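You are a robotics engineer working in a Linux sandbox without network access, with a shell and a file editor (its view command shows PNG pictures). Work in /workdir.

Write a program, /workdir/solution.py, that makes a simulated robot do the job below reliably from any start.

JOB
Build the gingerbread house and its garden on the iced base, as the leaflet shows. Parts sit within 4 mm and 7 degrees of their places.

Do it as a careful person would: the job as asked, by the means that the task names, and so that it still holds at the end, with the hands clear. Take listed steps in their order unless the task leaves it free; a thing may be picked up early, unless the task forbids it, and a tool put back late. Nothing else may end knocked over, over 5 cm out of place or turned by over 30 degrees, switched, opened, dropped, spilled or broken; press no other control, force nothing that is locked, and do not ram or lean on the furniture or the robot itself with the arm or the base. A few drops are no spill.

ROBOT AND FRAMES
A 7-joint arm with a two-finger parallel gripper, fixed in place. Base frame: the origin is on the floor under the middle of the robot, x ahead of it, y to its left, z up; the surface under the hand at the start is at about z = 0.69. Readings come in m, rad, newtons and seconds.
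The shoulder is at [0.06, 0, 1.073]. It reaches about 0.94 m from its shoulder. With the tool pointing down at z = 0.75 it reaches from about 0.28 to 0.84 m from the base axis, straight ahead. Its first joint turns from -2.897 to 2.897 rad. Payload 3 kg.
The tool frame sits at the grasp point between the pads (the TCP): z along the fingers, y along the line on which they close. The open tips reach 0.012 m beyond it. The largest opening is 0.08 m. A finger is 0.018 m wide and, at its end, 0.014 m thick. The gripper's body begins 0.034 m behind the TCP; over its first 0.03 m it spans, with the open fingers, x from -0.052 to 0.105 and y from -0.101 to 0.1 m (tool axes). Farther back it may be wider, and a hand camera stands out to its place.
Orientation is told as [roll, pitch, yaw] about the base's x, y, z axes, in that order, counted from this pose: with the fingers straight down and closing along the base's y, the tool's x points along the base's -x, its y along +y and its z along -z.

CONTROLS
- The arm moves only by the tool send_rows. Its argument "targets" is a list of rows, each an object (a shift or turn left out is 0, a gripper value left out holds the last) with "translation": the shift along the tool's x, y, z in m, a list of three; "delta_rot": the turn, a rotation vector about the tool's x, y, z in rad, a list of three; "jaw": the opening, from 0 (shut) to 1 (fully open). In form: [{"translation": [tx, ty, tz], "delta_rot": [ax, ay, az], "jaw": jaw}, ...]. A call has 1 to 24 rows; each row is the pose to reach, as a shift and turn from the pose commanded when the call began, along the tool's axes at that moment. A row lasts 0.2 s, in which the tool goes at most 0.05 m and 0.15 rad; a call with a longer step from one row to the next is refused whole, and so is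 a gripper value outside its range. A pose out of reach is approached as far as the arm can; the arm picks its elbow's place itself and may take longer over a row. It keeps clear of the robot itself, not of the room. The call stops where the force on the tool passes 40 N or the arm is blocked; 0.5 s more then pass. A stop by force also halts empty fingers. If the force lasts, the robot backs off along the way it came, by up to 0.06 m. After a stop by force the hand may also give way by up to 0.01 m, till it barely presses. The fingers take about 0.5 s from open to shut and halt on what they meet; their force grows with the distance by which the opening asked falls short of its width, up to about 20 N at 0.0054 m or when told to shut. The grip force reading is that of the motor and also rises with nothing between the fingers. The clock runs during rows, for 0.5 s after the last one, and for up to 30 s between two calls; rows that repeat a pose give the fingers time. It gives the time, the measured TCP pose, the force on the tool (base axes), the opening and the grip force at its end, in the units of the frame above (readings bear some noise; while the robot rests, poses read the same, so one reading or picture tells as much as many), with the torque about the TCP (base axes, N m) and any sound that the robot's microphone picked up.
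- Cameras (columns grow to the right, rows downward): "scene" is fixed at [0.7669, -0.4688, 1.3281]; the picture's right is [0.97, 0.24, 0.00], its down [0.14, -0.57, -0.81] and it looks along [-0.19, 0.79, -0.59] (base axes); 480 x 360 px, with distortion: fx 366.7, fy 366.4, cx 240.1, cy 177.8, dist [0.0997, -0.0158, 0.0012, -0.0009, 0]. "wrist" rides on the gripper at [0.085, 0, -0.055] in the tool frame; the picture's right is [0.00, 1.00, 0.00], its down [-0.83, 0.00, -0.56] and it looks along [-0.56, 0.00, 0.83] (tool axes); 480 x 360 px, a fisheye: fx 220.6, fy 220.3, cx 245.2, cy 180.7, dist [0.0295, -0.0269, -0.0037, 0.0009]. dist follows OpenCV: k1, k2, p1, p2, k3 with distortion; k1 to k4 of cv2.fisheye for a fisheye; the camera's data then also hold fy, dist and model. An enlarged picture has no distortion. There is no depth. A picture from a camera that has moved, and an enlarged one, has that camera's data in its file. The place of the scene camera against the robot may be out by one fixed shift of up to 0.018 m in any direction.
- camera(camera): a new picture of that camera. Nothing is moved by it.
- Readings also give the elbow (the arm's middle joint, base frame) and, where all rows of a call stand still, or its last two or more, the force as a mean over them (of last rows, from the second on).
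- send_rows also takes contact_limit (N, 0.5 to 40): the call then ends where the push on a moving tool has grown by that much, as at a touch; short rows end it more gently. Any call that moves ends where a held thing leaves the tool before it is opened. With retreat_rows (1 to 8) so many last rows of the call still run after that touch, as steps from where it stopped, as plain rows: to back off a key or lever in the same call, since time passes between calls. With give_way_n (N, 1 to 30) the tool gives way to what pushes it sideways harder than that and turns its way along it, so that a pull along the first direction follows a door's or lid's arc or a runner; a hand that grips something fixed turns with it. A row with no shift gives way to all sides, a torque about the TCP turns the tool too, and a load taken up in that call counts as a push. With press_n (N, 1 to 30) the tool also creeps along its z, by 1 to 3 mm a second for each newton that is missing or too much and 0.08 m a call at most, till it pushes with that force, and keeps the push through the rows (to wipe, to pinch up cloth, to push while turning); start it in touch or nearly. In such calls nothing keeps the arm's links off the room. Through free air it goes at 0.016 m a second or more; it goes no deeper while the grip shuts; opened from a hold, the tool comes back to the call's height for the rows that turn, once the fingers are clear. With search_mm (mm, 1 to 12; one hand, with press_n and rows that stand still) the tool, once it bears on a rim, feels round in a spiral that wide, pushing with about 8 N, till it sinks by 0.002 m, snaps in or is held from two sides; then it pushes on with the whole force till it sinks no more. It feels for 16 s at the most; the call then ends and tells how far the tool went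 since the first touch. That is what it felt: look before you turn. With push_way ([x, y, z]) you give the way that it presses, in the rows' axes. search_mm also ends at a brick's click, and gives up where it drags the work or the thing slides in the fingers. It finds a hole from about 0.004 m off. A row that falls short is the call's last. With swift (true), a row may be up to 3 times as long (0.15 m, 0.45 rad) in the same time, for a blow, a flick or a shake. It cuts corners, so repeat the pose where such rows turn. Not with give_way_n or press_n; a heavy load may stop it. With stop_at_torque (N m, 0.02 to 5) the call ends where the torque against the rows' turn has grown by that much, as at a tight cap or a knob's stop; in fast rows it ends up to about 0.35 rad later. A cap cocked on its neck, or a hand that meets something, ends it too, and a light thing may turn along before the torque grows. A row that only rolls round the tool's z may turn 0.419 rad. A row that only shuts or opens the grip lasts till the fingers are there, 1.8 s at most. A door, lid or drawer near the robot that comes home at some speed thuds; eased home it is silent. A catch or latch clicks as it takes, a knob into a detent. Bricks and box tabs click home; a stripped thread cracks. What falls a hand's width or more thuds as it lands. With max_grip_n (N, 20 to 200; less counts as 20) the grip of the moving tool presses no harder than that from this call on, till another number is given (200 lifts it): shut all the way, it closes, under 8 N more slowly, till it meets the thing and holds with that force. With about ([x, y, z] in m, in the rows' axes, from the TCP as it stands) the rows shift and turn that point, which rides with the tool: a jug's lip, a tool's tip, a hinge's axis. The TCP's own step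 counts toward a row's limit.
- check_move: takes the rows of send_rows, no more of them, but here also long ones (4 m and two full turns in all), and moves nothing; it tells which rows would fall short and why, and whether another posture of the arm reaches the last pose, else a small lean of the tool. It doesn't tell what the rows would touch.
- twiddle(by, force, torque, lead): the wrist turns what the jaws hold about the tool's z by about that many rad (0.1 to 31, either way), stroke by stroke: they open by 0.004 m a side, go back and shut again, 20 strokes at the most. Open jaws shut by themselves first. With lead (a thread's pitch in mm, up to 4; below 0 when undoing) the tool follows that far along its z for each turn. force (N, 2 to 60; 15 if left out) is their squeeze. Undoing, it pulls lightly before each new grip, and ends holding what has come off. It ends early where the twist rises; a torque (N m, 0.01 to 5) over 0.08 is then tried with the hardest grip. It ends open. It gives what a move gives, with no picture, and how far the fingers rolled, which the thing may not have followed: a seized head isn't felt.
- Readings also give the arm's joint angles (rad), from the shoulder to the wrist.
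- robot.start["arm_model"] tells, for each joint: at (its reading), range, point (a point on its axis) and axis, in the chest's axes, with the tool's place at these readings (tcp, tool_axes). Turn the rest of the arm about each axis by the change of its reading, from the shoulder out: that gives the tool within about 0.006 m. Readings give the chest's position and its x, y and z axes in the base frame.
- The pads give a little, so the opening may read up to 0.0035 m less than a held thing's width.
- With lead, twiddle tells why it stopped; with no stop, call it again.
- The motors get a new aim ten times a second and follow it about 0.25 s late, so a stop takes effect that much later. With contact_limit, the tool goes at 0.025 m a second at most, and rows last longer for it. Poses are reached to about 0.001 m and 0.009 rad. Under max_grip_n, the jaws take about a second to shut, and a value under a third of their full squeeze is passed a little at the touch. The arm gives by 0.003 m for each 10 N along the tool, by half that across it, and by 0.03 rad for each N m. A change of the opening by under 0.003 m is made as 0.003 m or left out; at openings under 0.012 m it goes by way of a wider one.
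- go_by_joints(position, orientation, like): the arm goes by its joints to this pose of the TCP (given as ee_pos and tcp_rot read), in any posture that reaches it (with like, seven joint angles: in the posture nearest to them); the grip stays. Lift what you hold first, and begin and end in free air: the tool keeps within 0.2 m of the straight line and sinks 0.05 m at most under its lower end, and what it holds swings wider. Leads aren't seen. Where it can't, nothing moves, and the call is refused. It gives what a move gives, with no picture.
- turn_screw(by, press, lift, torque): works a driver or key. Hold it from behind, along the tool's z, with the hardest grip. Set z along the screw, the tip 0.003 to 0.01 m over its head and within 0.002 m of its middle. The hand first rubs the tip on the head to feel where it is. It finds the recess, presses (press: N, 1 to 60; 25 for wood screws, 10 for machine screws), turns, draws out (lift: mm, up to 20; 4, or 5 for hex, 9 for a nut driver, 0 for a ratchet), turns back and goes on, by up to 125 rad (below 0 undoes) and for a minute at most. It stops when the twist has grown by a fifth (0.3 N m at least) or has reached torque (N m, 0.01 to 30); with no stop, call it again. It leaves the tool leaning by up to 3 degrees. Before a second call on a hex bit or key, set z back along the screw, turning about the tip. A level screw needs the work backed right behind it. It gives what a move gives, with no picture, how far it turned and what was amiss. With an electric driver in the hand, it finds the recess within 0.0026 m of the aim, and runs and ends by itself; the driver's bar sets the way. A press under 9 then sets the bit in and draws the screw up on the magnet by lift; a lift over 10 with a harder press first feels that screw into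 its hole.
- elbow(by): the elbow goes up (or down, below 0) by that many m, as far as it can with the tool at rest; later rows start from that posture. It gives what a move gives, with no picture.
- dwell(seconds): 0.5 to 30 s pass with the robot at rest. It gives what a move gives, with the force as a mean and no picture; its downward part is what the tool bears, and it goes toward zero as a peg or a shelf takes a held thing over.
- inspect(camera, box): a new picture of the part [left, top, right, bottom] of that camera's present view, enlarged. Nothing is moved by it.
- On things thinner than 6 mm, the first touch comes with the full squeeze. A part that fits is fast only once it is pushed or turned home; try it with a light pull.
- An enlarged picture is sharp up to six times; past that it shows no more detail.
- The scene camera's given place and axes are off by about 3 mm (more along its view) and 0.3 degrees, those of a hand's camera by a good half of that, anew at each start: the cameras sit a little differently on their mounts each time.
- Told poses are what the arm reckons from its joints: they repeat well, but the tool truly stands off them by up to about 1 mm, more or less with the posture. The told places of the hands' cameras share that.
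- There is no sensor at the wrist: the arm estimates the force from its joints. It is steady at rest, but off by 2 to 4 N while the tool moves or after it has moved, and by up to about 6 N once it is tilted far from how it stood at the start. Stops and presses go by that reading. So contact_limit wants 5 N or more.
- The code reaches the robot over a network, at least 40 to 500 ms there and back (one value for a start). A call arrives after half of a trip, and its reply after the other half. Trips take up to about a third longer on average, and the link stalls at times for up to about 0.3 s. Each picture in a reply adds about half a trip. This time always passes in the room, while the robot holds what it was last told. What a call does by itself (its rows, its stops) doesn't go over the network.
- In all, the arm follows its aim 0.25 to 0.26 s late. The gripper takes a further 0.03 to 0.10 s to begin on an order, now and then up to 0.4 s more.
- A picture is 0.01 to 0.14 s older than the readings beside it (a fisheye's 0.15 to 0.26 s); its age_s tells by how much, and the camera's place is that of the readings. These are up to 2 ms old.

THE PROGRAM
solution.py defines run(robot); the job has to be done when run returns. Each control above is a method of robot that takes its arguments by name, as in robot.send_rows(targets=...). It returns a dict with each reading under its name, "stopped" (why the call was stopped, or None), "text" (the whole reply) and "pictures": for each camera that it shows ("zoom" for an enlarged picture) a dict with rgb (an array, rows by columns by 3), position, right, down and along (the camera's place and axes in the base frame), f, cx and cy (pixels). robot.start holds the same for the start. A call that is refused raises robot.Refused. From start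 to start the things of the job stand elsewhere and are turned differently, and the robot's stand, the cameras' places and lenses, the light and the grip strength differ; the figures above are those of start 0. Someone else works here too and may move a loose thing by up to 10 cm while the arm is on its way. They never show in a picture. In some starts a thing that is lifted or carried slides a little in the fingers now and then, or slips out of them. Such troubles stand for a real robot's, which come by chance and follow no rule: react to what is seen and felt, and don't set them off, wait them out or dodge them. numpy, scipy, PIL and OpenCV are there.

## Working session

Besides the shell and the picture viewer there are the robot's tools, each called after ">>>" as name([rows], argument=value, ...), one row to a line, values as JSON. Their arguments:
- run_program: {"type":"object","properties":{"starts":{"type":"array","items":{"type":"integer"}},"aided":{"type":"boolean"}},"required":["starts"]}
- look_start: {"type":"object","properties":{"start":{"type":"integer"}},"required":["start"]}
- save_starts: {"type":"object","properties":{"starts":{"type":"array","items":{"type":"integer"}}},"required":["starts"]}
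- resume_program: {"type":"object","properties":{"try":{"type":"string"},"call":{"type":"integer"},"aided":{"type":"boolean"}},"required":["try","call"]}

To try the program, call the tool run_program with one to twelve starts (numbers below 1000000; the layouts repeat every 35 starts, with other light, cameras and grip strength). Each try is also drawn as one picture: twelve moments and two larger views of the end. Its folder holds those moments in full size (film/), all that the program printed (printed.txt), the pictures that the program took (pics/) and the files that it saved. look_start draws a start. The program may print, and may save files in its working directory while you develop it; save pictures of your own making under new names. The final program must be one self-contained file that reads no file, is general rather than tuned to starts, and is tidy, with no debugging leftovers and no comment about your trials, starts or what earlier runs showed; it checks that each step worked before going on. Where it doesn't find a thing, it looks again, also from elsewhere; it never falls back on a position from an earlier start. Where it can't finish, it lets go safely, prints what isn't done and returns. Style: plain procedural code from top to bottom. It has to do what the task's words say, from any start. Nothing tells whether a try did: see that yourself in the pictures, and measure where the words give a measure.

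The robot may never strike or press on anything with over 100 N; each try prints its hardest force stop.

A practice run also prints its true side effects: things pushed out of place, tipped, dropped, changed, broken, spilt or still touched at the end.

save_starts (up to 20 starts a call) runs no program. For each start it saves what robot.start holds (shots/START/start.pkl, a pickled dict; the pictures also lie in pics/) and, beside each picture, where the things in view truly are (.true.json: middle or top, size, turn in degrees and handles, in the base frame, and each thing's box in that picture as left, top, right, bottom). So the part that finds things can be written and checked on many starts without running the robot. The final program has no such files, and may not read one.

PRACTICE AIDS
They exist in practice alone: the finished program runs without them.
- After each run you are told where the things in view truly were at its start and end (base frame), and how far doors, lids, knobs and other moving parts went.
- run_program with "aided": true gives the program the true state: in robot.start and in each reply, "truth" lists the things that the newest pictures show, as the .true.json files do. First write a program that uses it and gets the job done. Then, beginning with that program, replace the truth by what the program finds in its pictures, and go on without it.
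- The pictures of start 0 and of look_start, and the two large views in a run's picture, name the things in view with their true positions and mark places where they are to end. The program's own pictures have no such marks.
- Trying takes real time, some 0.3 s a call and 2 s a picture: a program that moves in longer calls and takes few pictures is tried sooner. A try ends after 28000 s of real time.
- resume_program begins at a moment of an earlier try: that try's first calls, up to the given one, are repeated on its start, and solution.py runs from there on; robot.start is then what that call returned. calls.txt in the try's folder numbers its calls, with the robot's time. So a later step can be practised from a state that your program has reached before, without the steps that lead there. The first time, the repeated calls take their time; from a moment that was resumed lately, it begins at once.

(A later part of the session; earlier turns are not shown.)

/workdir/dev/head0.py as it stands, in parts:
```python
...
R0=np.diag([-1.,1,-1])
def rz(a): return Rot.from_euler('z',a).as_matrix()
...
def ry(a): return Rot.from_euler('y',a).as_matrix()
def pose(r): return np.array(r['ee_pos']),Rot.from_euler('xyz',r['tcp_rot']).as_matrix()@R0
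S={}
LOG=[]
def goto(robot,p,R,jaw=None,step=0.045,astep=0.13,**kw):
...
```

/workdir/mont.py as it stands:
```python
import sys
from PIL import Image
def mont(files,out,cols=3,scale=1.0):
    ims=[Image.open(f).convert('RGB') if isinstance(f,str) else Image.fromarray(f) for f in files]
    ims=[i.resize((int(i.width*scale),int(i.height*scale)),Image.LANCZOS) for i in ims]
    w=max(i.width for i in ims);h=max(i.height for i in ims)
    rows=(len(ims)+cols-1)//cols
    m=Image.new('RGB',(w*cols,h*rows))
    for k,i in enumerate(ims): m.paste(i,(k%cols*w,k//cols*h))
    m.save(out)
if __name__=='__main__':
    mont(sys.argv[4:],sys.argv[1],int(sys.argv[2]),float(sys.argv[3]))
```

View /workdir/pics/a.png

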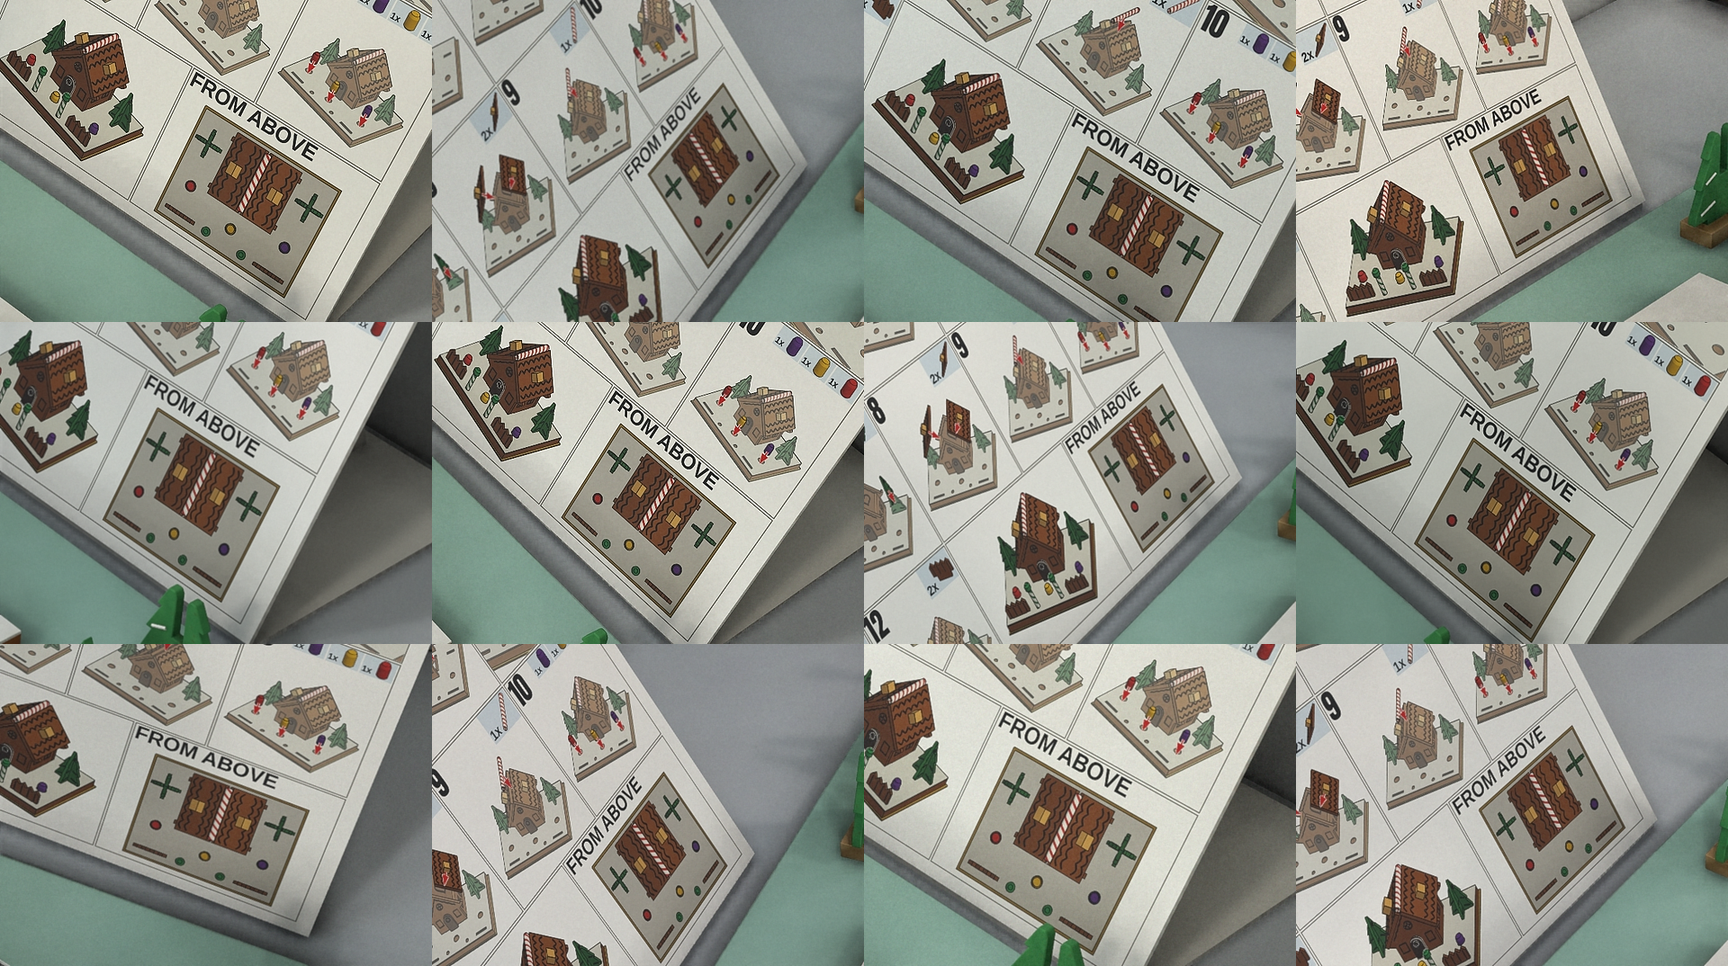

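```bash
cd /workdir; cat >> dev/head0.py <<'E'
import cv2
def proj(p,P):
    X=(np.atleast_2d(P)-p['position'])@np.array([p['right'],p['down'],p['along']]).T
    K=np.array([[p['f'],0,p['cx']],[0,p.get('fy',p['f']),p['cy']],[0,0,1.]])
    if p.get('model')=='fisheye': return cv2.fisheye.projectPoints(X[None],np.zeros(3),np.zeros(3),K,p['dist'])[0][0]
    return cv2.projectPoints(X,np.zeros(3),np.zeros(3),K,p.get('dist'))[0][:,0]
def hold(robot,n=2,**kw):
    return robot.send_rows(targets=[dict(translation=[0,0,0],**kw)]*n)
def wristcam(robot,r):
    p0,R_0=pose(robot.start);w=robot.start['pictures']['wrist'];p,R=pose(r)
    T=R@R_0.T
    return dict(w,position=p+T@(w['position']-p0),right=T@w['right'],down=T@w['down'],along=T@w['along'])
def zoom(robot,r,name,c,half,cam='wrist'):
    w=wristcam(robot,r) if cam=='wrist' else robot.start['pictures']['scene']
    pts=np.array([c+a*half*w['right']+b*half*w['down'] for a in(-1,1) for b in(-1,1)])
    uv=proj(w,pts);lo=uv.min(0);hi=uv.max(0)
    box=[int(max(0,lo[0])),int(max(0,lo[1])),int(min(480,hi[0])),int(min(360,hi[1]))]
    p=robot.inspect(camera=cam,box=box)['pictures']['zoom']
    LOG.append((name,p,pose(r),r['joint angles'],r['width']))
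    return p
E
cat dev/head0.py > solution.py; cat >> solution.py <<'E'
def run(robot):
    S['p'],S['R']=pose(robot.start)
    g=[t for t in robot.start['truth'] if t['name']=='heart gable'][0]
    K=rz(np.radians(g['yaw']));O=np.array([*g['centre'][:2],0.702])
    def view(name,target,dist,yaw,pitch,half):
        Rt=K@rz(np.radians(yaw))@ry(np.radians(34.2-pitch))@R0
        al=Rt@np.array([-0.563,0,0.826])
        T=O+K@np.array(target)/1000
        c=T-al*dist
        r=goto(robot,c-Rt@np.array([0.085,0,-0.055]),Rt)
        r=hold(robot)
        zoom(robot,r,name,T,half)
        return r
    B=[335,-110,20]
    for yaw,pitch,d in [(90,10,.36),(90,34,.33),(90,34,.25),(45,34,.3),(0,34,.3),(0,10,.3),(-30,34,.3),(90,0,.25),(135,34,.3),(180,34,.3),(180,10,.3)]:
        view('base',B,d,yaw,pitch,0.16)
    view('mid',B,.4,90,34,.16)
    for name,t,h in [('hg',(0,0,60),.09),('wg',(120,-75,60),.09),('door',(130,15,30),.05),('wall',(120,-160,34),.06),('fence',(120,-225,22),.045),('ridge',(335,-285,10),.08),('gum',(470,-285,14),.06),('roof',(540,-170,10),.085),('tt',(535,-55,37),.055),('tf',(535,10,34),.055),('post',(710,-55,35),.05)]:
        d=.33 if name in('hg','wg','door') else .28
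        for yaw,pitch in [(90,50),(90,10),(135,40)]:
            view(name,t,d,yaw,pitch,h)
    pickle.dump(LOG,open('log.pkl','wb'))
E
```

```text
(no output)
```

>>> run_program(starts=[19], aided=true)

```text
start 19: the program crashed; ended at 143 s after 117 calls; force stops 0; side effects: none; picture: runs/006_start19/film.png
truly, at the start (base frame, m): heart gable middle [0.19, 0.721, 0.762], turned -45.0 degrees; window gable middle [0.222, 0.583, 0.762], turned -45.0 degrees; house wall middle [0.095, 0.625, 0.736], turned -45.0 degrees; fence piece middle [0.045, 0.576, 0.724], turned -45.0 degrees; tree foot middle [0.576, 0.349, 0.736], turned -45.0 degrees; house wall middle [0.162, 0.523, 0.736], turned -45.0 degrees; fence piece middle [0.116, 0.477, 0.724], turned -45.0 degrees; tree foot middle [0.639, 0.286, 0.736], turned -45.0 degrees; chocolate door middle [0.293, 0.639, 0.731], turned -45.0 degrees; tree top middle [0.53, 0.303, 0.739], turned -45.0 degrees; candy post middle [0.699, 0.226, 0.737], turned -45.0 degrees; roof panel middle [0.452, 0.219, 0.714], turned -45.0 degrees; tree top middle [0.593, 0.24, 0.739], turned -45.0 degrees; candy post middle [0.653, 0.18, 0.737], turned -45.0 degrees; roof panel middle [0.533, 0.137, 0.714], turned -45.0 degrees; red gumdrop middle [0.303, 0.204, 0.716], turned -45.0 degrees
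truly, at the end (base frame, m): heart gable middle [0.19, 0.721, 0.762], turned -45.0 degrees; window gable middle [0.222, 0.583, 0.762], turned -45.0 degrees; house wall middle [0.095, 0.625, 0.736], turned -45.0 degrees; fence piece middle [0.045, 0.576, 0.724], turned -45.0 degrees; tree foot middle [0.576, 0.349, 0.736], turned -45.0 degrees; house wall middle [0.162, 0.523, 0.736], turned -45.0 degrees; fence piece middle [0.116, 0.477, 0.724], turned -45.0 degrees; tree foot middle [0.639, 0.286, 0.736], turned -45.0 degrees; chocolate door middle [0.293, 0.639, 0.731], turned -45.0 degrees; tree top middle [0.53, 0.303, 0.739], turned -45.0 degrees; candy post middle [0.699, 0.226, 0.737], turned -45.0 degrees; roof panel middle [0.452, 0.219, 0.714], turned -45.0 degrees; tree top middle [0.593, 0.24, 0.739], turned -45.0 degrees; candy post middle [0.653, 0.18, 0.737], turned -45.0 degrees; roof panel middle [0.533, 0.137, 0.714], turned -45.0 degrees; yellow gumdrop middle [0.06, 0.445, 0.716], turned -145.0 degrees
6 137.79  -0.44] [-0.0711  0.0029  0.4342] None [] 3.0s 109.7 [1.0, 1.9, -0.2] [2.124, -0.293, -1.1, 2.838, -0.494, 0.485, -0.518]
goto [0.2511 0.2534 0.8703] err [ 13.65 149.63   4.46] [-0.0698  0.0061  0.4314] None [] 2.7s 113.2 [2.7, 0.7, 0.5] [1.525, -0.305, -0.923, 3.035, -0.981, 0.175, 0.339]
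goto [0.2939 0.373  0.9035] err [-31.16 181.62  -3.07] [-0.0694  0.0072  0.4358] None [] 2.9s 116.6 [1.0, 0.4, 0.5] [2.037, 0.367, -1.005, 2.232, 0.185, 1.192, -0.339]
goto [0.3299 0.2841 0.8873] err [  9.09 187.05   3.26] [-7.04e-02  2.00e-04  4.28e-01] None [] 3.5s 120.5 [1.2, 0.6, 0.7] [1.96, -0.248, -1.241, 2.735, -0.4, 0.529, -0.922]
goto [0.358  0.3372 0.862 ] err [-1.0270e+01  2.0161e+02  1.6000e-01] [-0.0692  0.0033  0.4329] None [] 3.2s 124.2 [1.3, 0.8, 0.6] [2.878, -0.211, -2.166, 2.67, -0.571, 0.175, 0.016]
goto [0.3861 0.4164 0.8836] err [-69.78 193.2  -18.97] [ 0.1279 -0.1238  0.4314] None [] 3.0s 127.7 [1.4, 0.4, 0.8] [2.857, -1.347, -1.613, 2.005, -1.297, 1.677, 0.49]
goto [0.4242 0.3338 0.8526] err [-27.43 204.93 -27.44] [ 0.1314 -0.1248  0.4381] None [] 3.3s 131.4 [1.5, 0.9, 0.2] [2.306, -1.442, -1.703, 2.41, -1.634, 1.141, -0.436]
goto [0.379  0.4128 0.8691] err [-67.05 192.36 -19.74] [ 0.125  -0.1178  0.4332] None [] 2.8s 135.0 [1.2, -0.7, -0.7] [2.466, -1.452, -1.712, 2.433, -1.887, 1.033, 0.63]
goto [0.4006 0.4758 0.9046] err [-133.06  167.75  -24.97] [ 0.3792 -0.2758  0.4301] None [] 2.3s 137.8 [1.3, -0.3, -0.4] [2.855, -1.358, -1.595, 2.014, -1.433, 1.435, 0.503]
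goto [0.4443 0.4043 0.8551] err [-85.11 190.58 -51.94] [ 0.3776 -0.2825  0.4274] None [] 3.8s 141.8 [1.5, 2.3, 1.0] [2.426, -1.463, -1.798, 2.304, -1.841, 0.819, -0.344]
Traceback (most recent call last):
  File "solution.py", line 66, in run
    view(name,t,d,yaw,pitch,h)
    ~~~~^^^^^^^^^^^^^^^^^^^^^^
  File "solution.py", line 57, in view
    zoom(robot,r,name,T,half)
    ~~~~^^^^^^^^^^^^^^^^^^^^^
  File "solution.py", line 43, in zoom
    p=robot.inspect(camera=cam,box=box)['pictures']['zoom']
      ~~~~~~~~~~~~~^^^^^^^^^^^^^^^^^^^^
Refused: -9 is not a number from 0 to 360
```

```bash
cd /workdir; d=$(ls -d runs/* | tail -1); echo $d; cut -c1-110 $d/printed.txt | head -20;  python3 mont.py pics/a.png 8 0.5 $d/pics/*zoom.png
```

```text
runs/006_start19
goto [0.3435 0.4004 0.991 ] err [ 0.05 -0.29 -0.3 ] [ 0.0042  0.0023 -0.0004] None [] 2.9s 2.2 [0.7, 0.8, 0.3]
goto [0.2781 0.3352 0.9405] err [-0.27 -0.41  0.57] [ 0.0032 -0.0032  0.0006] None [] 2.3s 5.2 [1.8, -0.4, 0.4
goto [0.3103 0.3671 0.8735] err [ 0.25 -0.19 -0.19] [-0.0004  0.0004 -0.0004] None [] 1.8s 7.8 [1.4, 0.5, -0.2
goto [0.2658 0.4062 0.915 ] err [-0.07 -0.14 -0.09] [-0.002  -0.0015  0.004 ] None [] 3.4s 11.4 [1.7, 0.1, 0.1
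goto [0.2902 0.4654 0.9148] err [-0.05  0.21 -0.29] [-0.0025  0.0018  0.0054] None [] 3.4s 15.0 [1.7, -0.4, 0.
goto [0.351  0.4039 0.9319] err [ 0.13 -0.67 -0.35] [ 0.0012  0.0012 -0.0016] None [] 2.5s 18.0 [1.3, 1.6, -0.
goto [0.3274 0.4866 0.915 ] err [-0.16 -0.13 -0.09] [ 0.0058 -0.0005 -0.002 ] None [] 3.2s 21.7 [2.3, -1.2, -0
goto [0.3765 0.4341 0.8785] err [-0.21  0.15 -0.14] [ 0.0025 -0.0002  0.0025] None [] 5.8s 27.3 [1.4, 0.7, 0.0
goto [0.3493 0.3228 0.9156] err [ 0.2  -0.31  0.51] [-0.0015  0.002   0.0022] None [] 3.5s 31.1 [0.4, 1.5, -0.
goto [0.4083 0.3473 0.9154] err [ 0.35 -0.19  0.31] [ 0.0025  0.0053 -0.0002] None [] 3.1s 34.7 [1.8, -0.5, 0.
goto [0.3472 0.4079 0.9329] err [-0.13 -0.21  0.65] [ 0.0053 -0.0076  0.0009] None [] 2.2s 37.8 [1.3, -0.1, -0
goto [0.2509 0.3079 0.9978] err [ 0.26  0.02 -0.09] [-0.0011 -0.0032 -0.0004] None [] 4.7s 42.6 [0.8, 1.5, 0.5
goto [0.0804 0.6104 0.944 ] err [ 0.87 -0.13  0.08] [-0.004  -0.0015  0.0005] None [] 3.6s 47.1 [1.0, -1.8, 1.
goto [0.1826 0.7129 0.9983] err [-5.46 -6.16 -3.48] [ 0.0299 -0.0272  0.0008] None [] 3.2s 51.5 [2.3, 0.6, 0.1
goto [0.185  0.5929 0.9617] err [-5.   -5.84 -6.58] [ 0.0248 -0.0258  0.0003] None [] 4.0s 55.5 [0.2, 1.3, 0.6
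goto [0.1072 0.4675 0.9317] err [ -4.15  -5.15 -12.22] [ 0.0277 -0.025   0.0002] None [] 3.4s 59.1 [0.9, 0.5, 
goto [0.214  0.5743 0.9952] err [-5.88 -6.88 -6.58] [ 0.0284 -0.0244  0.0024] None [] 2.7s 62.5 [1.9, -0.2, -0
goto [0.2167 0.4552 0.9591] err [-5.12 -5.65 -9.18] [ 0.0278 -0.0258 -0.0028] None [] 3.2s 66.2 [0.7, 1.7, 0.4
goto [0.1787 0.5254 0.9058] err [-3.36 -3.82 -8.12] [ 0.0297 -0.0244 -0.0002] None [] 3.2s 69.8 [2.8, 0.7, 0.7
goto [0.2852 0.6318 0.969 ] err [-5.39 -5.94 -2.78] [ 0.0285 -0.0258  0.0028] None [] 2.6s 73.3 [0.2, 0.7, -0.
```

View /workdir/pics/a.png

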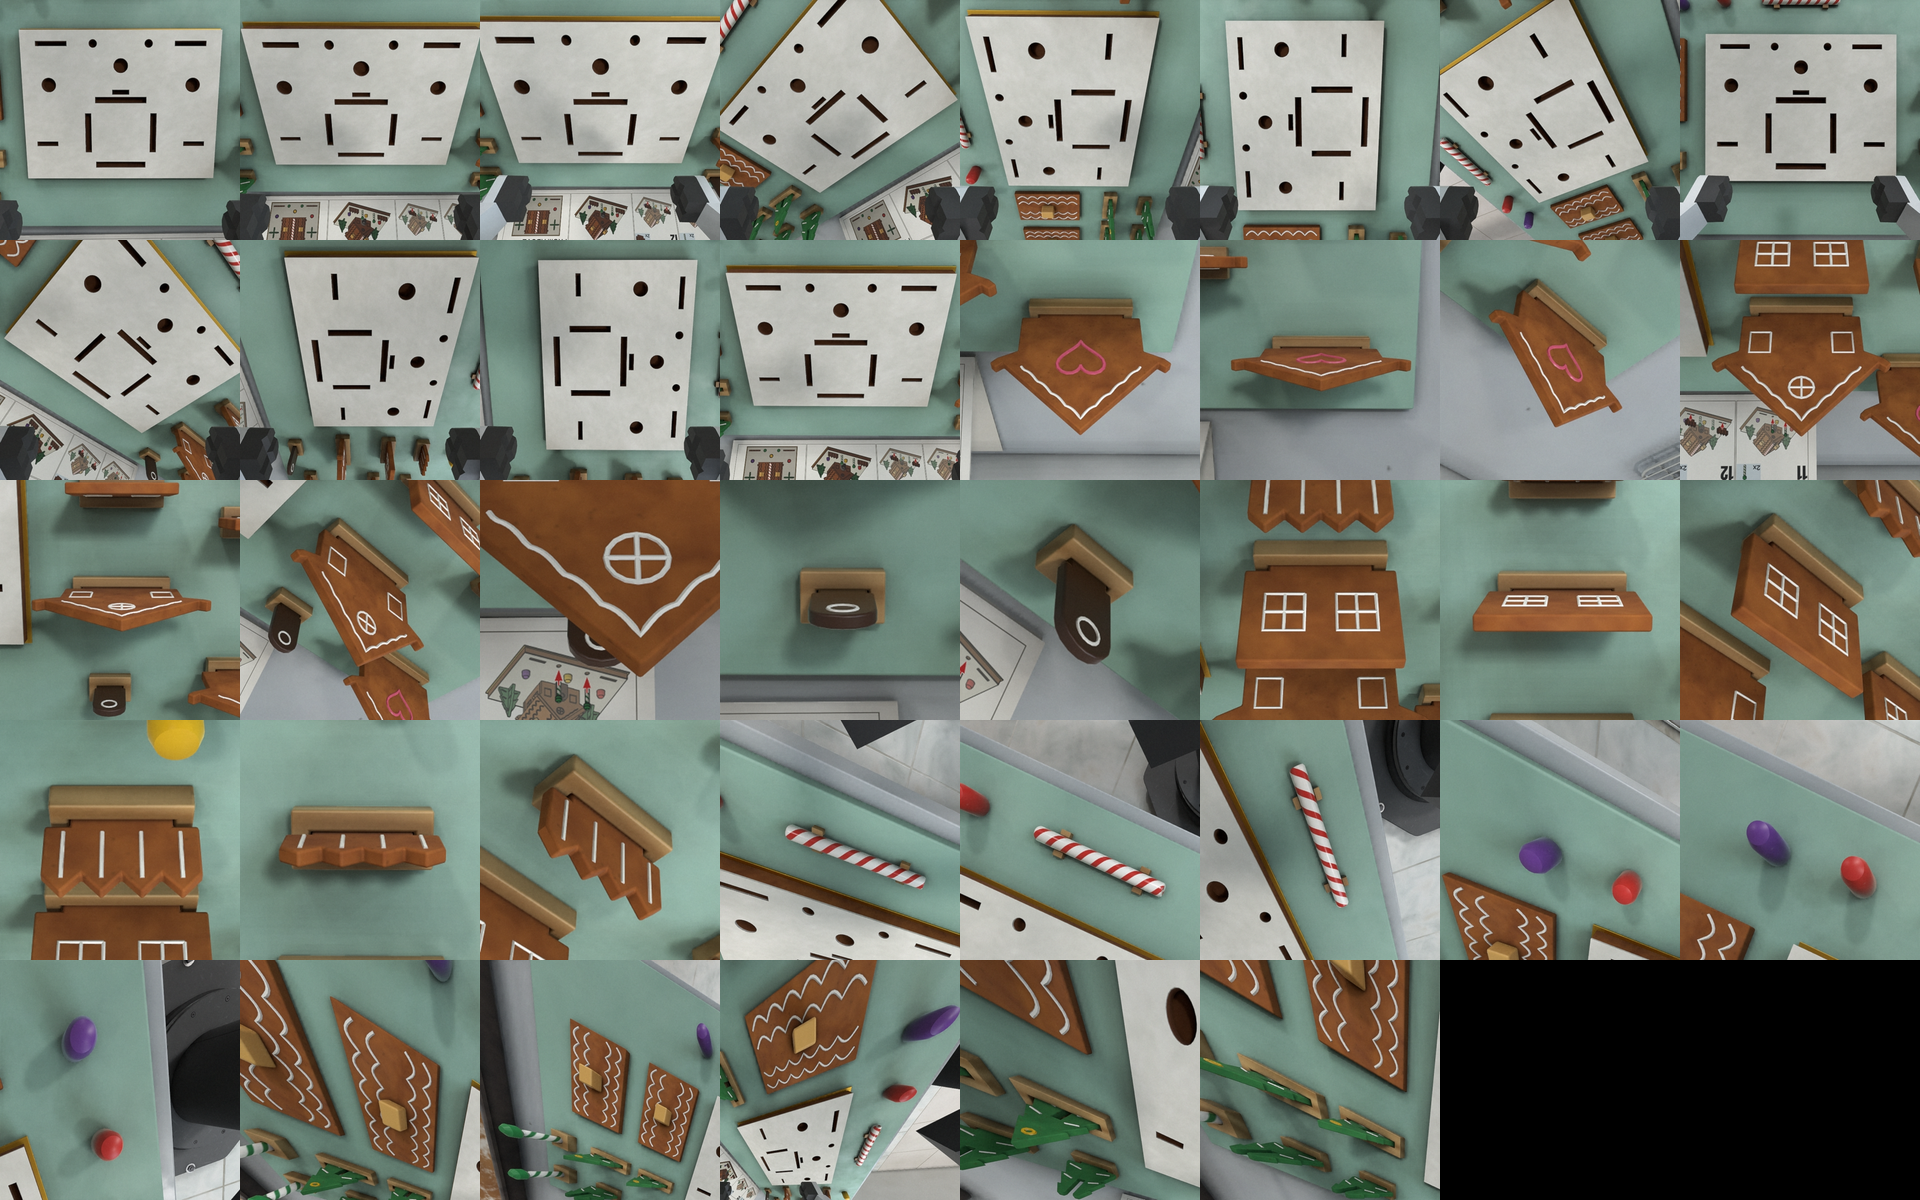

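```bash
cd /workdir; cat > dev/off.py <<'E'
import numpy as np, json, glob, cv2, pickle
from PIL import Image
from scipy.spatial.transform import Rotation as Rot
def loadpic(f):
    p=json.load(open(f[:-4]+'.json'))
    for k in ('position','right','down','along','dist'):
        if k in p:p[k]=np.array(p[k],float)
    p['rgb']=np.array(Image.open(f).convert('RGB'));return p
def rz(a): return Rot.from_euler('z',a).as_matrix()
E
cat > dev/m1.py <<'E'
from off import *
fs=sorted(glob.glob('../runs/006_start19/pics/*zoom.png'))[:12]
P=[loadpic(f) for f in fs]
K=rz(np.radians(-45));O=np.array([0.19,0.721,0])
def proj(p,X):
    C=(X-p['position'])@np.array([p['right'],p['down'],p['along']]).T
    return C[...,:2]/C[...,2:]*p['f']+[p['cx'],p['cy']]
gx,gy=np.meshgrid(np.arange(170,500,.25),np.arange(-240,20,.25))
for i in (0,7,4,9):
  for z in (0.722,):
    X=O+np.stack([gx/1e3,gy/1e3,0*gx+z],-1)@K.T
    uv=proj(P[i],X).astype(np.float32)
    im=cv2.remap(P[i]['rgb'],uv[...,0],uv[...,1],cv2.INTER_LINEAR)
    g=im[...,2]
    n,l,st,c=cv2.connectedComponentsWithStats((g<100).astype(np.uint8))
    print(i,z)
    print(sorted([(round(170+c[k][0]/4,1),round(-240+c[k][1]/4,1),st[k][2]/4,st[k][3]/4) for k in range(1,n) if 1200<st[k][4]<14000 and 195<170+c[k][0]/4<470 and -220<-240+c[k][1]/4<-10]).__repr__().replace('np.float64',''))
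E
cd dev; python3 m1.py
```

```text
0 0.722
[((203.9), (-122.1), (8.25), (45.0)), ((236.4), (-78.5), (28.25), (6.25)), ((241.2), (-157.8), (18.75), (18.75)), ((246.0), (-210.2), (40.0), (6.5)), ((291.8), (-93.5), (8.5), (53.75)), ((299.5), (-210.4), (10.25), (10.5)), ((335.3), (-182.7), (18.75), (18.75)), ((335.3), (-148.5), (22.25), (6.25)), ((335.4), (-138.2), (67.75), (8.5)), ((335.6), (-49.0), (67.75), (8.25)), ((370.8), (-210.5), (10.5), (10.5)), ((379.1), (-93.7), (8.5), (53.75)), ((424.3), (-210.6), (40.0), (6.5)), ((429.3), (-158.2), (18.5), (18.75)), ((434.6), (-78.9), (28.25), (6.25))]
7 0.722
[((236.7), (-78.4), (28.0), (6.5)), ((241.4), (-157.1), (18.75), (18.5)), ((246.2), (-209.2), (39.75), (6.25)), ((291.7), (-93.2), (8.25), (53.25)), ((299.4), (-209.4), (10.0), (10.25)), ((334.8), (-182.0), (18.5), (18.5)), ((334.9), (-148.0), (22.0), (6.5)), ((335.2), (-137.7), (67.25), (8.25)), ((335.3), (-49.1), (67.5), (8.5)), ((370.2), (-209.6), (10.25), (10.5)), ((378.4), (-93.3), (8.25), (53.5)), ((423.3), (-209.8), (39.75), (6.25)), ((428.4), (-157.6), (18.5), (18.5)), ((433.5), (-78.8), (28.0), (6.5))]
4 0.722
[((237.7), (-80.2), (28.25), (6.25)), ((242.5), (-159.5), (18.5), (18.75)), ((247.3), (-212.0), (39.75), (6.25)), ((293.1), (-95.3), (8.0), (53.75)), ((300.9), (-212.2), (9.75), (10.25)), ((336.6), (-184.6), (18.0), (18.5)), ((336.7), (-150.4), (22.0), (6.5)), ((336.7), (-140.0), (67.25), (8.75)), ((337.2), (-50.7), (67.75), (8.5)), ((372.4), (-212.5), (10.0), (10.25)), ((380.6), (-95.2), (8.0), (54.0)), ((426.2), (-212.7), (39.75), (6.5)), ((431.1), (-160.1), (18.0), (18.5)), ((436.4), (-80.6), (27.5), (6.25))]
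9 0.722
[((235.7), (-80.9), (27.75), (6.5)), ((240.4), (-160.1), (18.5), (18.5)), ((245.3), (-212.5), (39.75), (6.5)), ((291.1), (-95.8), (8.25), (54.0)), ((298.6), (-212.7), (10.0), (10.5)), ((334.4), (-185.0), (18.5), (18.75)), ((334.5), (-150.9), (22.25), (6.5)), ((334.6), (-140.5), (67.25), (8.75)), ((334.8), (-51.5), (67.5), (8.5)), ((369.9), (-212.8), (10.5), (10.5)), ((378.2), (-96.2), (8.25), (54.0)), ((423.3), (-212.9), (40.0), (6.75)), ((428.4), (-160.5), (19.0), (18.75)), ((433.6), (-81.4), (28.0), (6.5))]
```

```bash
cd /workdir/dev; cat > m2.py <<'E'
from off import *
from scipy.optimize import least_squares
from scipy.ndimage import map_coordinates
import sys
fs=sorted(glob.glob('../runs/006_start19/pics/*zoom.png'))[:12]
P=[loadpic(f) for f in fs]
def cam(p,d):
    A=np.array([p['right'],p['down'],p['along']]).T
    U,_,Vt=np.linalg.svd(A);A=U@Vt
    return p['position']+A@d[:3]/1e3,A@Rot.from_rotvec(d[3:6]/1e3).as_matrix()
def proj(p,X,d):
    o,A=cam(p,d)
    C=(X-o)@A
    return C[...,:2]/C[...,2:]*p['f']*(1+d[6]/1e3)+[p['cx'],p['cy']]
names='gb_y gf_y g_l g_w w_x w_y w_l w_w d_y d_l d_w t_x t_y t_l t_w f_x f_y f_l f_w p_x p_y p_d s_x s_y s_d m_y bx by'.split()
m0=dict(gb_y=66,gf_y=-22,g_l=67.5,g_w=8.5,w_x=43.5,w_y=22,w_l=53.7,w_w=8.5,d_y=-33,d_l=22,d_w=6.5,t_x=99,t_y=37,t_l=28,t_w=6.5,f_x=89,f_y=-94,f_l=40,f_w=6.5,p_x=35.5,p_y=-94,p_d=10.3,s_x=94,s_y=-42,s_d=18.6,m_y=-67,bx=132,by=0)
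def model(m):
    pts=[];nr=[]
    def rect(x,y,l,w):
        for s in(-1,1):
            for t in np.linspace(-.42,.42,9):
                if l>w: pts.append((x+t*l,y+s*w/2));nr.append((0,s))
                else: pts.append((x+s*l/2,y+t*w));nr.append((s,0))
            for t in(-.2,0,.2):
                if l>w: pts.append((x+s*l/2,y+t*w));nr.append((s,0))
                else: pts.append((x+t*l,y+s*w/2));nr.append((0,s))
    def circ(x,y,d):
        for a in np.arange(16)*np.pi/8: pts.append((x+d/2*np.cos(a),y+d/2*np.sin(a)));nr.append((np.cos(a),np.sin(a)))
    rect(0,m['gb_y'],m['g_l'],m['g_w']);rect(0,m['gf_y'],m['g_l'],m['g_w']);rect(0,m['d_y'],m['d_l'],m['d_w']);circ(0,m['m_y'],m['s_d'])
    for s in(-1,1):
        rect(s*m['w_x'],m['w_y'],m['w_w'],m['w_l']);rect(s*m['t_x'],m['t_y'],m['t_l'],m['t_w']);rect(s*m['f_x'],m['f_y'],m['f_l'],m['f_w'])
        circ(s*m['p_x'],m['p_y'],m['p_d']);circ(s*m['s_x'],m['s_y'],m['s_d'])
    return np.c_[np.array(pts),np.zeros(len(pts))]/1e3,np.c_[np.array(nr),np.zeros(len(pts))]
free=[n for n in names if n not in('bx','by','w_y')]
K=rz(np.radians(-45));O=np.array([0.19,0.721,0.722])+K@[.335,-.116,0]
def world(x,X):
    return O+x[:3]/1e3+X@(Rot.from_rotvec(x[3:6]/1e3).as_matrix()@K).T
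x=np.r_[np.zeros(13),[m0[n] for n in free]]
def M(x): return dict(m0,**dict(zip(free,x[13:])))
for it,rg in enumerate([5,4,3,2.5,2.5]):
    X,N=model(M(x));obs=[]
    for p in P:
        uv=proj(p,world(x,X),x[6:13]);tv=proj(p,world(x,X+1e-4*np.cross(N,[0,0,1])),x[6:13])-uv;nv=proj(p,world(x,X+1e-4*N),x[6:13])-uv
        n=np.c_[tv[:,1],-tv[:,0]];n/=np.linalg.norm(n,axis=1)[:,None];n*=np.sign((n*nv).sum(1))[:,None]
        s=np.arange(-rg-1,rg+1.01,.25);q=uv[:,None]+s[None,:,None]*n[:,None]
        g=p['rgb'].astype(float).mean(2)
        pr=map_coordinates(g,[q[...,1],q[...,0]],order=1,mode='nearest')
        gr=pr[:,8:]-pr[:,:-8];k=gr.argmax(1).clip(1,gr.shape[1]-2);i=np.arange(len(k))
        w=np.clip(gr-.5*gr.max(1)[:,None],0,None);off=(w*s[4:-4]).sum(1)/(w.sum(1)+1e-9)
        ok=(gr.max(1)>50)&(uv>6).all(1)&(uv<474).all(1)
        obs.append((uv+off[:,None]*n,n,ok))
    def res(x,sep=False):
        X,N=model(M(x))
        r=[(((proj(p,world(x,X),x[6:13])-o)*n).sum(1))[ok] for p,(o,n,ok) in zip(P,obs)]
        return r if sep else np.r_[np.concatenate(r),x[12]*float(sys.argv[1])]
    x=least_squares(res,x,loss='soft_l1',f_scale=.5).x
print(np.round(x[:13],2),O+x[:3]/1e3);print({k:round(float(v),2) for k,v in M(x).items()});print([round(float(r.std()),2) for r in res(x,True)])
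X,N=model(M(x))
for j,p in enumerate(P):
    o,n,ok=obs[j]
    e=least_squares(lambda e:(((proj(p,world(x+np.r_[e,np.zeros(len(x)-6)],X),x[6:13])-o)*n).sum(1))[ok],np.zeros(6),loss='soft_l1',f_scale=.5)
    print(j,np.round(e.x,2),e.fun.std().round(2))
gx,gy=np.meshgrid(np.arange(-150,150,.25),np.arange(-130,110,.25))
uv=proj(P[7],world(x,np.stack([gx,gy,0*gx],-1)/1e3),x[6:13]).astype(np.float32)
im=cv2.remap(P[7]['rgb'],uv[...,0],uv[...,1],cv2.INTER_LINEAR)
w=im[...,0].astype(int)>170
print(gx[0][np.where(w[200])[0][[0,-1]]],gy[:,0][np.where(w[:,350])[0][[0,-1]]])
np.save('x19.npy',x)
E
python3 m2.py 100; python3 m2.py 0 | head -3
```

```text
[-0.62 -1.59 -2.83 -1.82  0.   -0.91 -0.54 -2.2  -0.87  0.97  0.72 -1.26
  0.  ] [0.34423806 0.40050053 0.71917106]
{'gb_y': 66.97, 'gf_y': -22.99, 'g_l': 68.11, 'g_w': 8.19, 'w_x': 44.0, 'w_y': 22.0, 'w_l': 54.12, 'w_w': 8.16, 'd_y': -33.5, 'd_l': 22.21, 'd_w': 6.18, 't_x': 99.92, 't_y': 37.0, 't_l': 28.19, 't_w': 6.17, 'f_x': 89.9, 'f_y': -95.89, 'f_l': 40.21, 'f_w': 6.28, 'p_x': 35.96, 'p_y': -95.89, 'p_d': 10.36, 's_x': 94.89, 's_y': -42.96, 's_d': 18.7, 'm_y': -67.94, 'bx': 132.0, 'by': 0.0}
[0.14, 0.2, 0.2, 0.2, 0.18, 0.2, 0.17, 0.31, 0.16, 0.18, 0.19, 0.18]
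0 [0.06 0.03 0.13 1.24 2.32 0.1 ] 0.09
1 [ 0.14 -0.03 -0.    0.75  0.64  0.35] 0.13
2 [ 0.08 -0.1  -0.11  1.44  0.65  0.35] 0.13
3 [ 0.06 -0.01  0.15  0.71 -1.34  0.11] 0.13
4 [ 0.01  0.05  0.26  0.17 -1.11  0.05] 0.13
5 [-0.14  0.04  0.32 -0.34 -0.44 -0.16] 0.1
6 [-0.07  0.16  0.08  0.03 -0.63 -0.04] 0.12
7 [-0.19  0.22  0.05  1.84  0.14 -0.25] 0.08
8 [-0.07  0.2  -0.36  0.83  1.55  0.62] 0.1
9 [-0.15  0.21 -0.33  0.39  0.76  0.08] 0.1
10 [-0.   -0.15 -0.07 -0.48  1.4   0.11] 0.09
11 [ 0.01  0.01 -0.26  1.03  0.77  0.43] 0.11
[-129.75  128.75] [-112.25   86.5 ]
[-0.65 -1.62 -2.85 -1.64 -0.12 -0.89 -0.54 -2.21 -0.74  0.9   0.74 -1.27
  2.4 ] [0.34421106 0.40047516 0.71914914]
{'gb_y': 66.84, 'gf_y': -22.87, 'g_l': 67.93, 'g_w': 8.16, 'w_x': 43.88, 'w_y': 22.0, 'w_l': 53.97, 'w_w': 8.14, 'd_y': -33.34, 'd_l': 22.15, 'd_w': 6.17, 't_x': 99.65, 't_y': 36.96, 't_l': 28.12, 't_w': 6.15, 'f_x': 89.68, 'f_y': -95.59, 'f_l': 40.11, 'f_w': 6.26, 'p_x': 35.87, 'p_y': -95.59, 'p_d': 10.33, 's_x': 94.65, 's_y': -42.79, 's_d': 18.66, 'm_y': -67.7, 'bx': 132.0, 'by': 0.0}
```

```bash
cd /workdir; cat > dev/head1.py <<'E'
import numpy as np, time, pickle, cv2
from scipy.spatial.transform import Rotation as Rot
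R0=np.diag([-1.,1,-1])
def rz(a): return Rot.from_euler('z',a,degrees=True).as_matrix()
def rx(a): return Rot.from_euler('x',a,degrees=True).as_matrix()
def ry(a): return Rot.from_euler('y',a,degrees=True).as_matrix()
def pose(r): return np.array(r['ee_pos']),Rot.from_euler('xyz',r['tcp_rot']).as_matrix()@R0
S={}
LOG=[]
def goto(robot,p,R,jaw=None,step=0.04,astep=0.12,still=1,quiet=False,**kw):
    while True:
        p0,Rc=pose(S['r'])
        d=Rc.T@(p-p0); w=Rot.from_matrix(Rc.T@R).as_rotvec()
        n=max(1,int(np.ceil(max(np.linalg.norm(d)/step,np.linalg.norm(w)/astep))))
        m=min(n,24-still)
        rows=[dict(translation=(d*k/n).tolist(),delta_rot=(w*k/n).tolist()) for k in range(1,m+1)]
        rows+=[dict(rows[-1])]*still
        if jaw is not None:
            for q in rows:q['jaw']=jaw
        r=S['r']=robot.send_rows(targets=rows,**kw)
        pm,Rm=pose(r)
        if not quiet: print('goto',np.round(pm,4),'err',np.round((pm-p)*1000,2),np.round(Rot.from_matrix(Rm@R.T).as_rotvec()*1e3,1),r['stopped'],r['force'],r['width'],r['grasp_force'],r['joint angles'])
        if m==n or r['stopped']: return r
def jgo(robot,p,R,like=None):
    if like is None:
        a=np.arctan2(p[1],p[0]-.06);like=[a,0,0,1.9,0,1.2,a-np.arctan2(-R[1,0],-R[0,0])]
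    r=S['r']=robot.go_by_joints(position=p.tolist(),orientation=Rot.from_matrix(R@R0.T).as_euler('xyz').tolist(),like=[float(v) for v in like])
    pm,Rm=pose(r)
    print('jgo',np.round(pm,4),'err',np.round((pm-p)*1000,2),np.round(Rot.from_matrix(Rm@R.T).as_rotvec()*1e3,1),r['stopped'],r['force'],r['width'],r['joint angles'])
    return r
def proj(p,P):
    X=(np.atleast_2d(P)-p['position'])@np.array([p['right'],p['down'],p['along']]).T
    K=np.array([[p['f'],0,p['cx']],[0,p.get('fy',p['f']),p['cy']],[0,0,1.]])
    if p.get('model')=='fisheye': return cv2.fisheye.projectPoints(X[None],np.zeros(3),np.zeros(3),K,p['dist'])[0][0]
    return cv2.projectPoints(X,np.zeros(3),np.zeros(3),K,p.get('dist'))[0][:,0]
def hold(robot,n=2,**kw):
    r=S['r']=robot.send_rows(targets=[dict(translation=[0,0,0],**kw)]*n);return r
def wristcam(robot,r):
    p0,R_0=pose(robot.start);w=robot.start['pictures']['wrist'];p,R=pose(r)
    T=R@R_0.T
    return dict(w,position=p+T@(w['position']-p0),right=T@w['right'],down=T@w['down'],along=T@w['along'])
def zoom(robot,name,c,half,cam='wrist'):
    r=S['r']
    w=wristcam(robot,r) if cam=='wrist' else robot.start['pictures']['scene']
    pts=np.array([c+a*half*w['right']*(1 if cam=='wrist' else 4/3)+b*half*w['down'] for a in(-1,1) for b in(-1,1)])
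    uv=proj(w,pts);lo=uv.min(0);hi=uv.max(0)
    box=[int(max(0,lo[0])),int(max(0,lo[1])),int(min(480,hi[0])),int(min(360,hi[1]))]
    p=robot.inspect(camera=cam,box=box)['pictures']['zoom']
    LOG.append((name,p,pose(r),r['joint angles'],r['width']))
    pickle.dump(LOG,open('log.pkl','wb'))
    return p
E
cat dev/head1.py > solution.py; cat >> solution.py <<'E'
def run(robot):
    S['r']=robot.start
    sc=robot.start['pictures']['scene']
    C=sc['position']+sc['along']*0.62-sc['down']*0.06
    print(C)
    v=C-sc['position'];az=np.degrees(np.arctan2(v[1],v[0]));el=np.degrees(np.arcsin(-v[2]/np.linalg.norm(v)))
    print(az,el)
    zoom(robot,'bg',C,.13,'scene')
    for yaw in (0,-45,-90,-135,-180,45,90):
        R=rz(az)@ry(el)@rz(yaw)@R0
        try: jgo(robot,C+R[:,2]*.05,R)
        except robot.Refused as e: print(yaw,e);continue
        hold(robot)
        zoom(robot,f'hand{yaw}',C,.13,'scene')
    for yaw in (-90,0):
      for ex in (50,90):
        R=rz(az)@ry(el+ex)@rz(yaw)@R0
        try: jgo(robot,C+R[:,2]*.05,R)
        except robot.Refused as e: print(yaw,e);continue
        hold(robot)
        zoom(robot,f'hand{yaw}_{ex}',C,.13,'scene')
E
```

```text
(no output)
```

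>>> run_program(starts=[18])

```text
start 18: the program ran to its end; ended at 42 s after 30 calls; force stops 0; side effects: none; picture: runs/007_start18/film.png
truly, at the start (base frame, m): heart gable middle [0.332, 0.579, 0.762], turned -45.0 degrees; window gable middle [0.363, 0.441, 0.762], turned -45.0 degrees; house wall middle [0.236, 0.484, 0.736], turned -45.0 degrees; fence piece middle [0.187, 0.434, 0.724], turned -45.0 degrees; tree foot middle [0.717, 0.208, 0.736], turned -45.0 degrees; house wall middle [0.303, 0.381, 0.736], turned -45.0 degrees; fence piece middle [0.257, 0.335, 0.724], turned -45.0 degrees; tree foot middle [0.781, 0.144, 0.736], turned -45.0 degrees; chocolate door middle [0.434, 0.498, 0.731], turned -45.0 degrees; tree top middle [0.671, 0.162, 0.739], turned -45.0 degrees; candy post middle [0.841, 0.084, 0.737], turned -45.0 degrees; roof panel middle [0.593, 0.077, 0.714], turned -45.0 degrees; tree top middle [0.735, 0.098, 0.739], turned -45.0 degrees; candy post middle [0.795, 0.038, 0.737], turned -45.0 degrees; roof panel middle [0.675, -0.004, 0.714], turned -45.0 degrees; red gumdrop middle [0.445, 0.063, 0.716], turned -45.0 degrees
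truly, at the end (base frame, m): heart gable middle [0.332, 0.579, 0.762], turned -45.0 degrees; window gable middle [0.363, 0.441, 0.762], turned -45.0 degrees; house wall middle [0.236, 0.484, 0.736], turned -45.0 degrees; fence piece middle [0.187, 0.434, 0.724], turned -45.0 degrees; tree foot middle [0.717, 0.208, 0.736], turned -45.0 degrees; house wall middle [0.303, 0.381, 0.736], turned -45.0 degrees; fence piece middle [0.257, 0.335, 0.724], turned -45.0 degrees; tree foot middle [0.781, 0.144, 0.736], turned -45.0 degrees; tree top middle [0.671, 0.162, 0.739], turned -45.0 degrees; candy post middle [0.841, 0.084, 0.737], turned -45.0 degrees; roof panel middle [0.593, 0.077, 0.714], turned -45.0 degrees; tree top middle [0.735, 0.098, 0.739], turned -45.0 degrees; candy post middle [0.795, 0.038, 0.737], turned -45.0 degrees; roof panel middle [0.675, -0.004, 0.714], turned -45.0 degrees; red gumdrop middle [0.445, 0.063, 0.716], turned -45.0 degrees; yellow gumdrop middle [0.182, 0.359, 0.716], turned 109.0 degrees
[0.532002 0.089284 1.0795  ]
95.16975993687872 41.865244953171945
jgo [0.5353 0.0561 1.0426] err [0.29 0.05 0.34] [ 3.  -3.5  2.3] None [-1.7, -0.1, 0.6] 0.0801 [-0.061, -0.065, 0.414, 2.271, -0.719, 1.246, -0.962]
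jgo [0.5353 0.0557 1.0421] err [ 0.29 -0.35 -0.16] [-2.5  1.2 -1.8] None [-1.5, 0.0, 0.9] 0.0801 [-0.07, -0.059, 0.424, 2.265, -0.721, 1.253, -0.175]
jgo [0.5349 0.056  1.0419] err [-0.11 -0.05 -0.36] [-0.5  2.   0.8] None [-1.1, -0.4, -0.7] 0.0801 [-0.271, -0.07, 0.621, 2.269, -0.707, 1.243, 0.6]
jgo [0.5349 0.056  1.0424] err [-0.11 -0.05  0.14] [-3.3 -3.3 -3.7] None [-2.2, -0.3, 0.8] 0.0801 [-0.281, -0.07, 0.632, 2.269, -0.709, 1.243, 1.391]
jgo [0.5352 0.0555 1.0423] err [ 0.19 -0.55  0.04] [-0.4  1.5 -0.8] None [-1.7, -0.1, 1.2] 0.0801 [-1.302, -1.274, 1.412, 2.285, 0.571, 1.157, 1.196]
jgo [0.5352 0.0561 1.0426] err [0.19 0.05 0.34] [ 0.3 -0.8 -1.3] None [-2.1, -1.1, 0.7] 0.0801 [-0.117, -0.065, 0.471, 2.269, -0.716, 1.248, -1.749]
jgo [0.5349 0.056  1.0427] err [-0.11 -0.05  0.44] [2.5 2.2 2.4] None [-1.5, -0.8, 1.2] 0.0801 [-1.077, 0.991, 1.799, 2.187, -1.358, 2.033, -2.168]
jgo [0.537  0.0395 1.0813] err [ 0.5  -0.01  0.17] [-0.6 -0.1 -1.2] None [-2.0, -1.2, -0.8] 0.0801 [1.018, 0.236, -0.499, 2.185, -1.192, 1.813, 0.836]
-90 it found no way there; nothing moved
jgo [0.5366 0.0396 1.081 ] err [ 0.1   0.09 -0.13] [-2.4  3.2 -0.9] None [-2.8, -1.3, 0.1] 0.0801 [-0.265, 0.316, 0.869, 2.169, -1.374, 2.094, -0.663]
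0 it found no way there; nothing moved
```

```bash
cd /workdir; d=$(ls -d runs/* | tail -1); echo $d;  python3 mont.py pics/a.png 4 1 $d/pics/*zoom.png
```

```text
runs/007_start18
```

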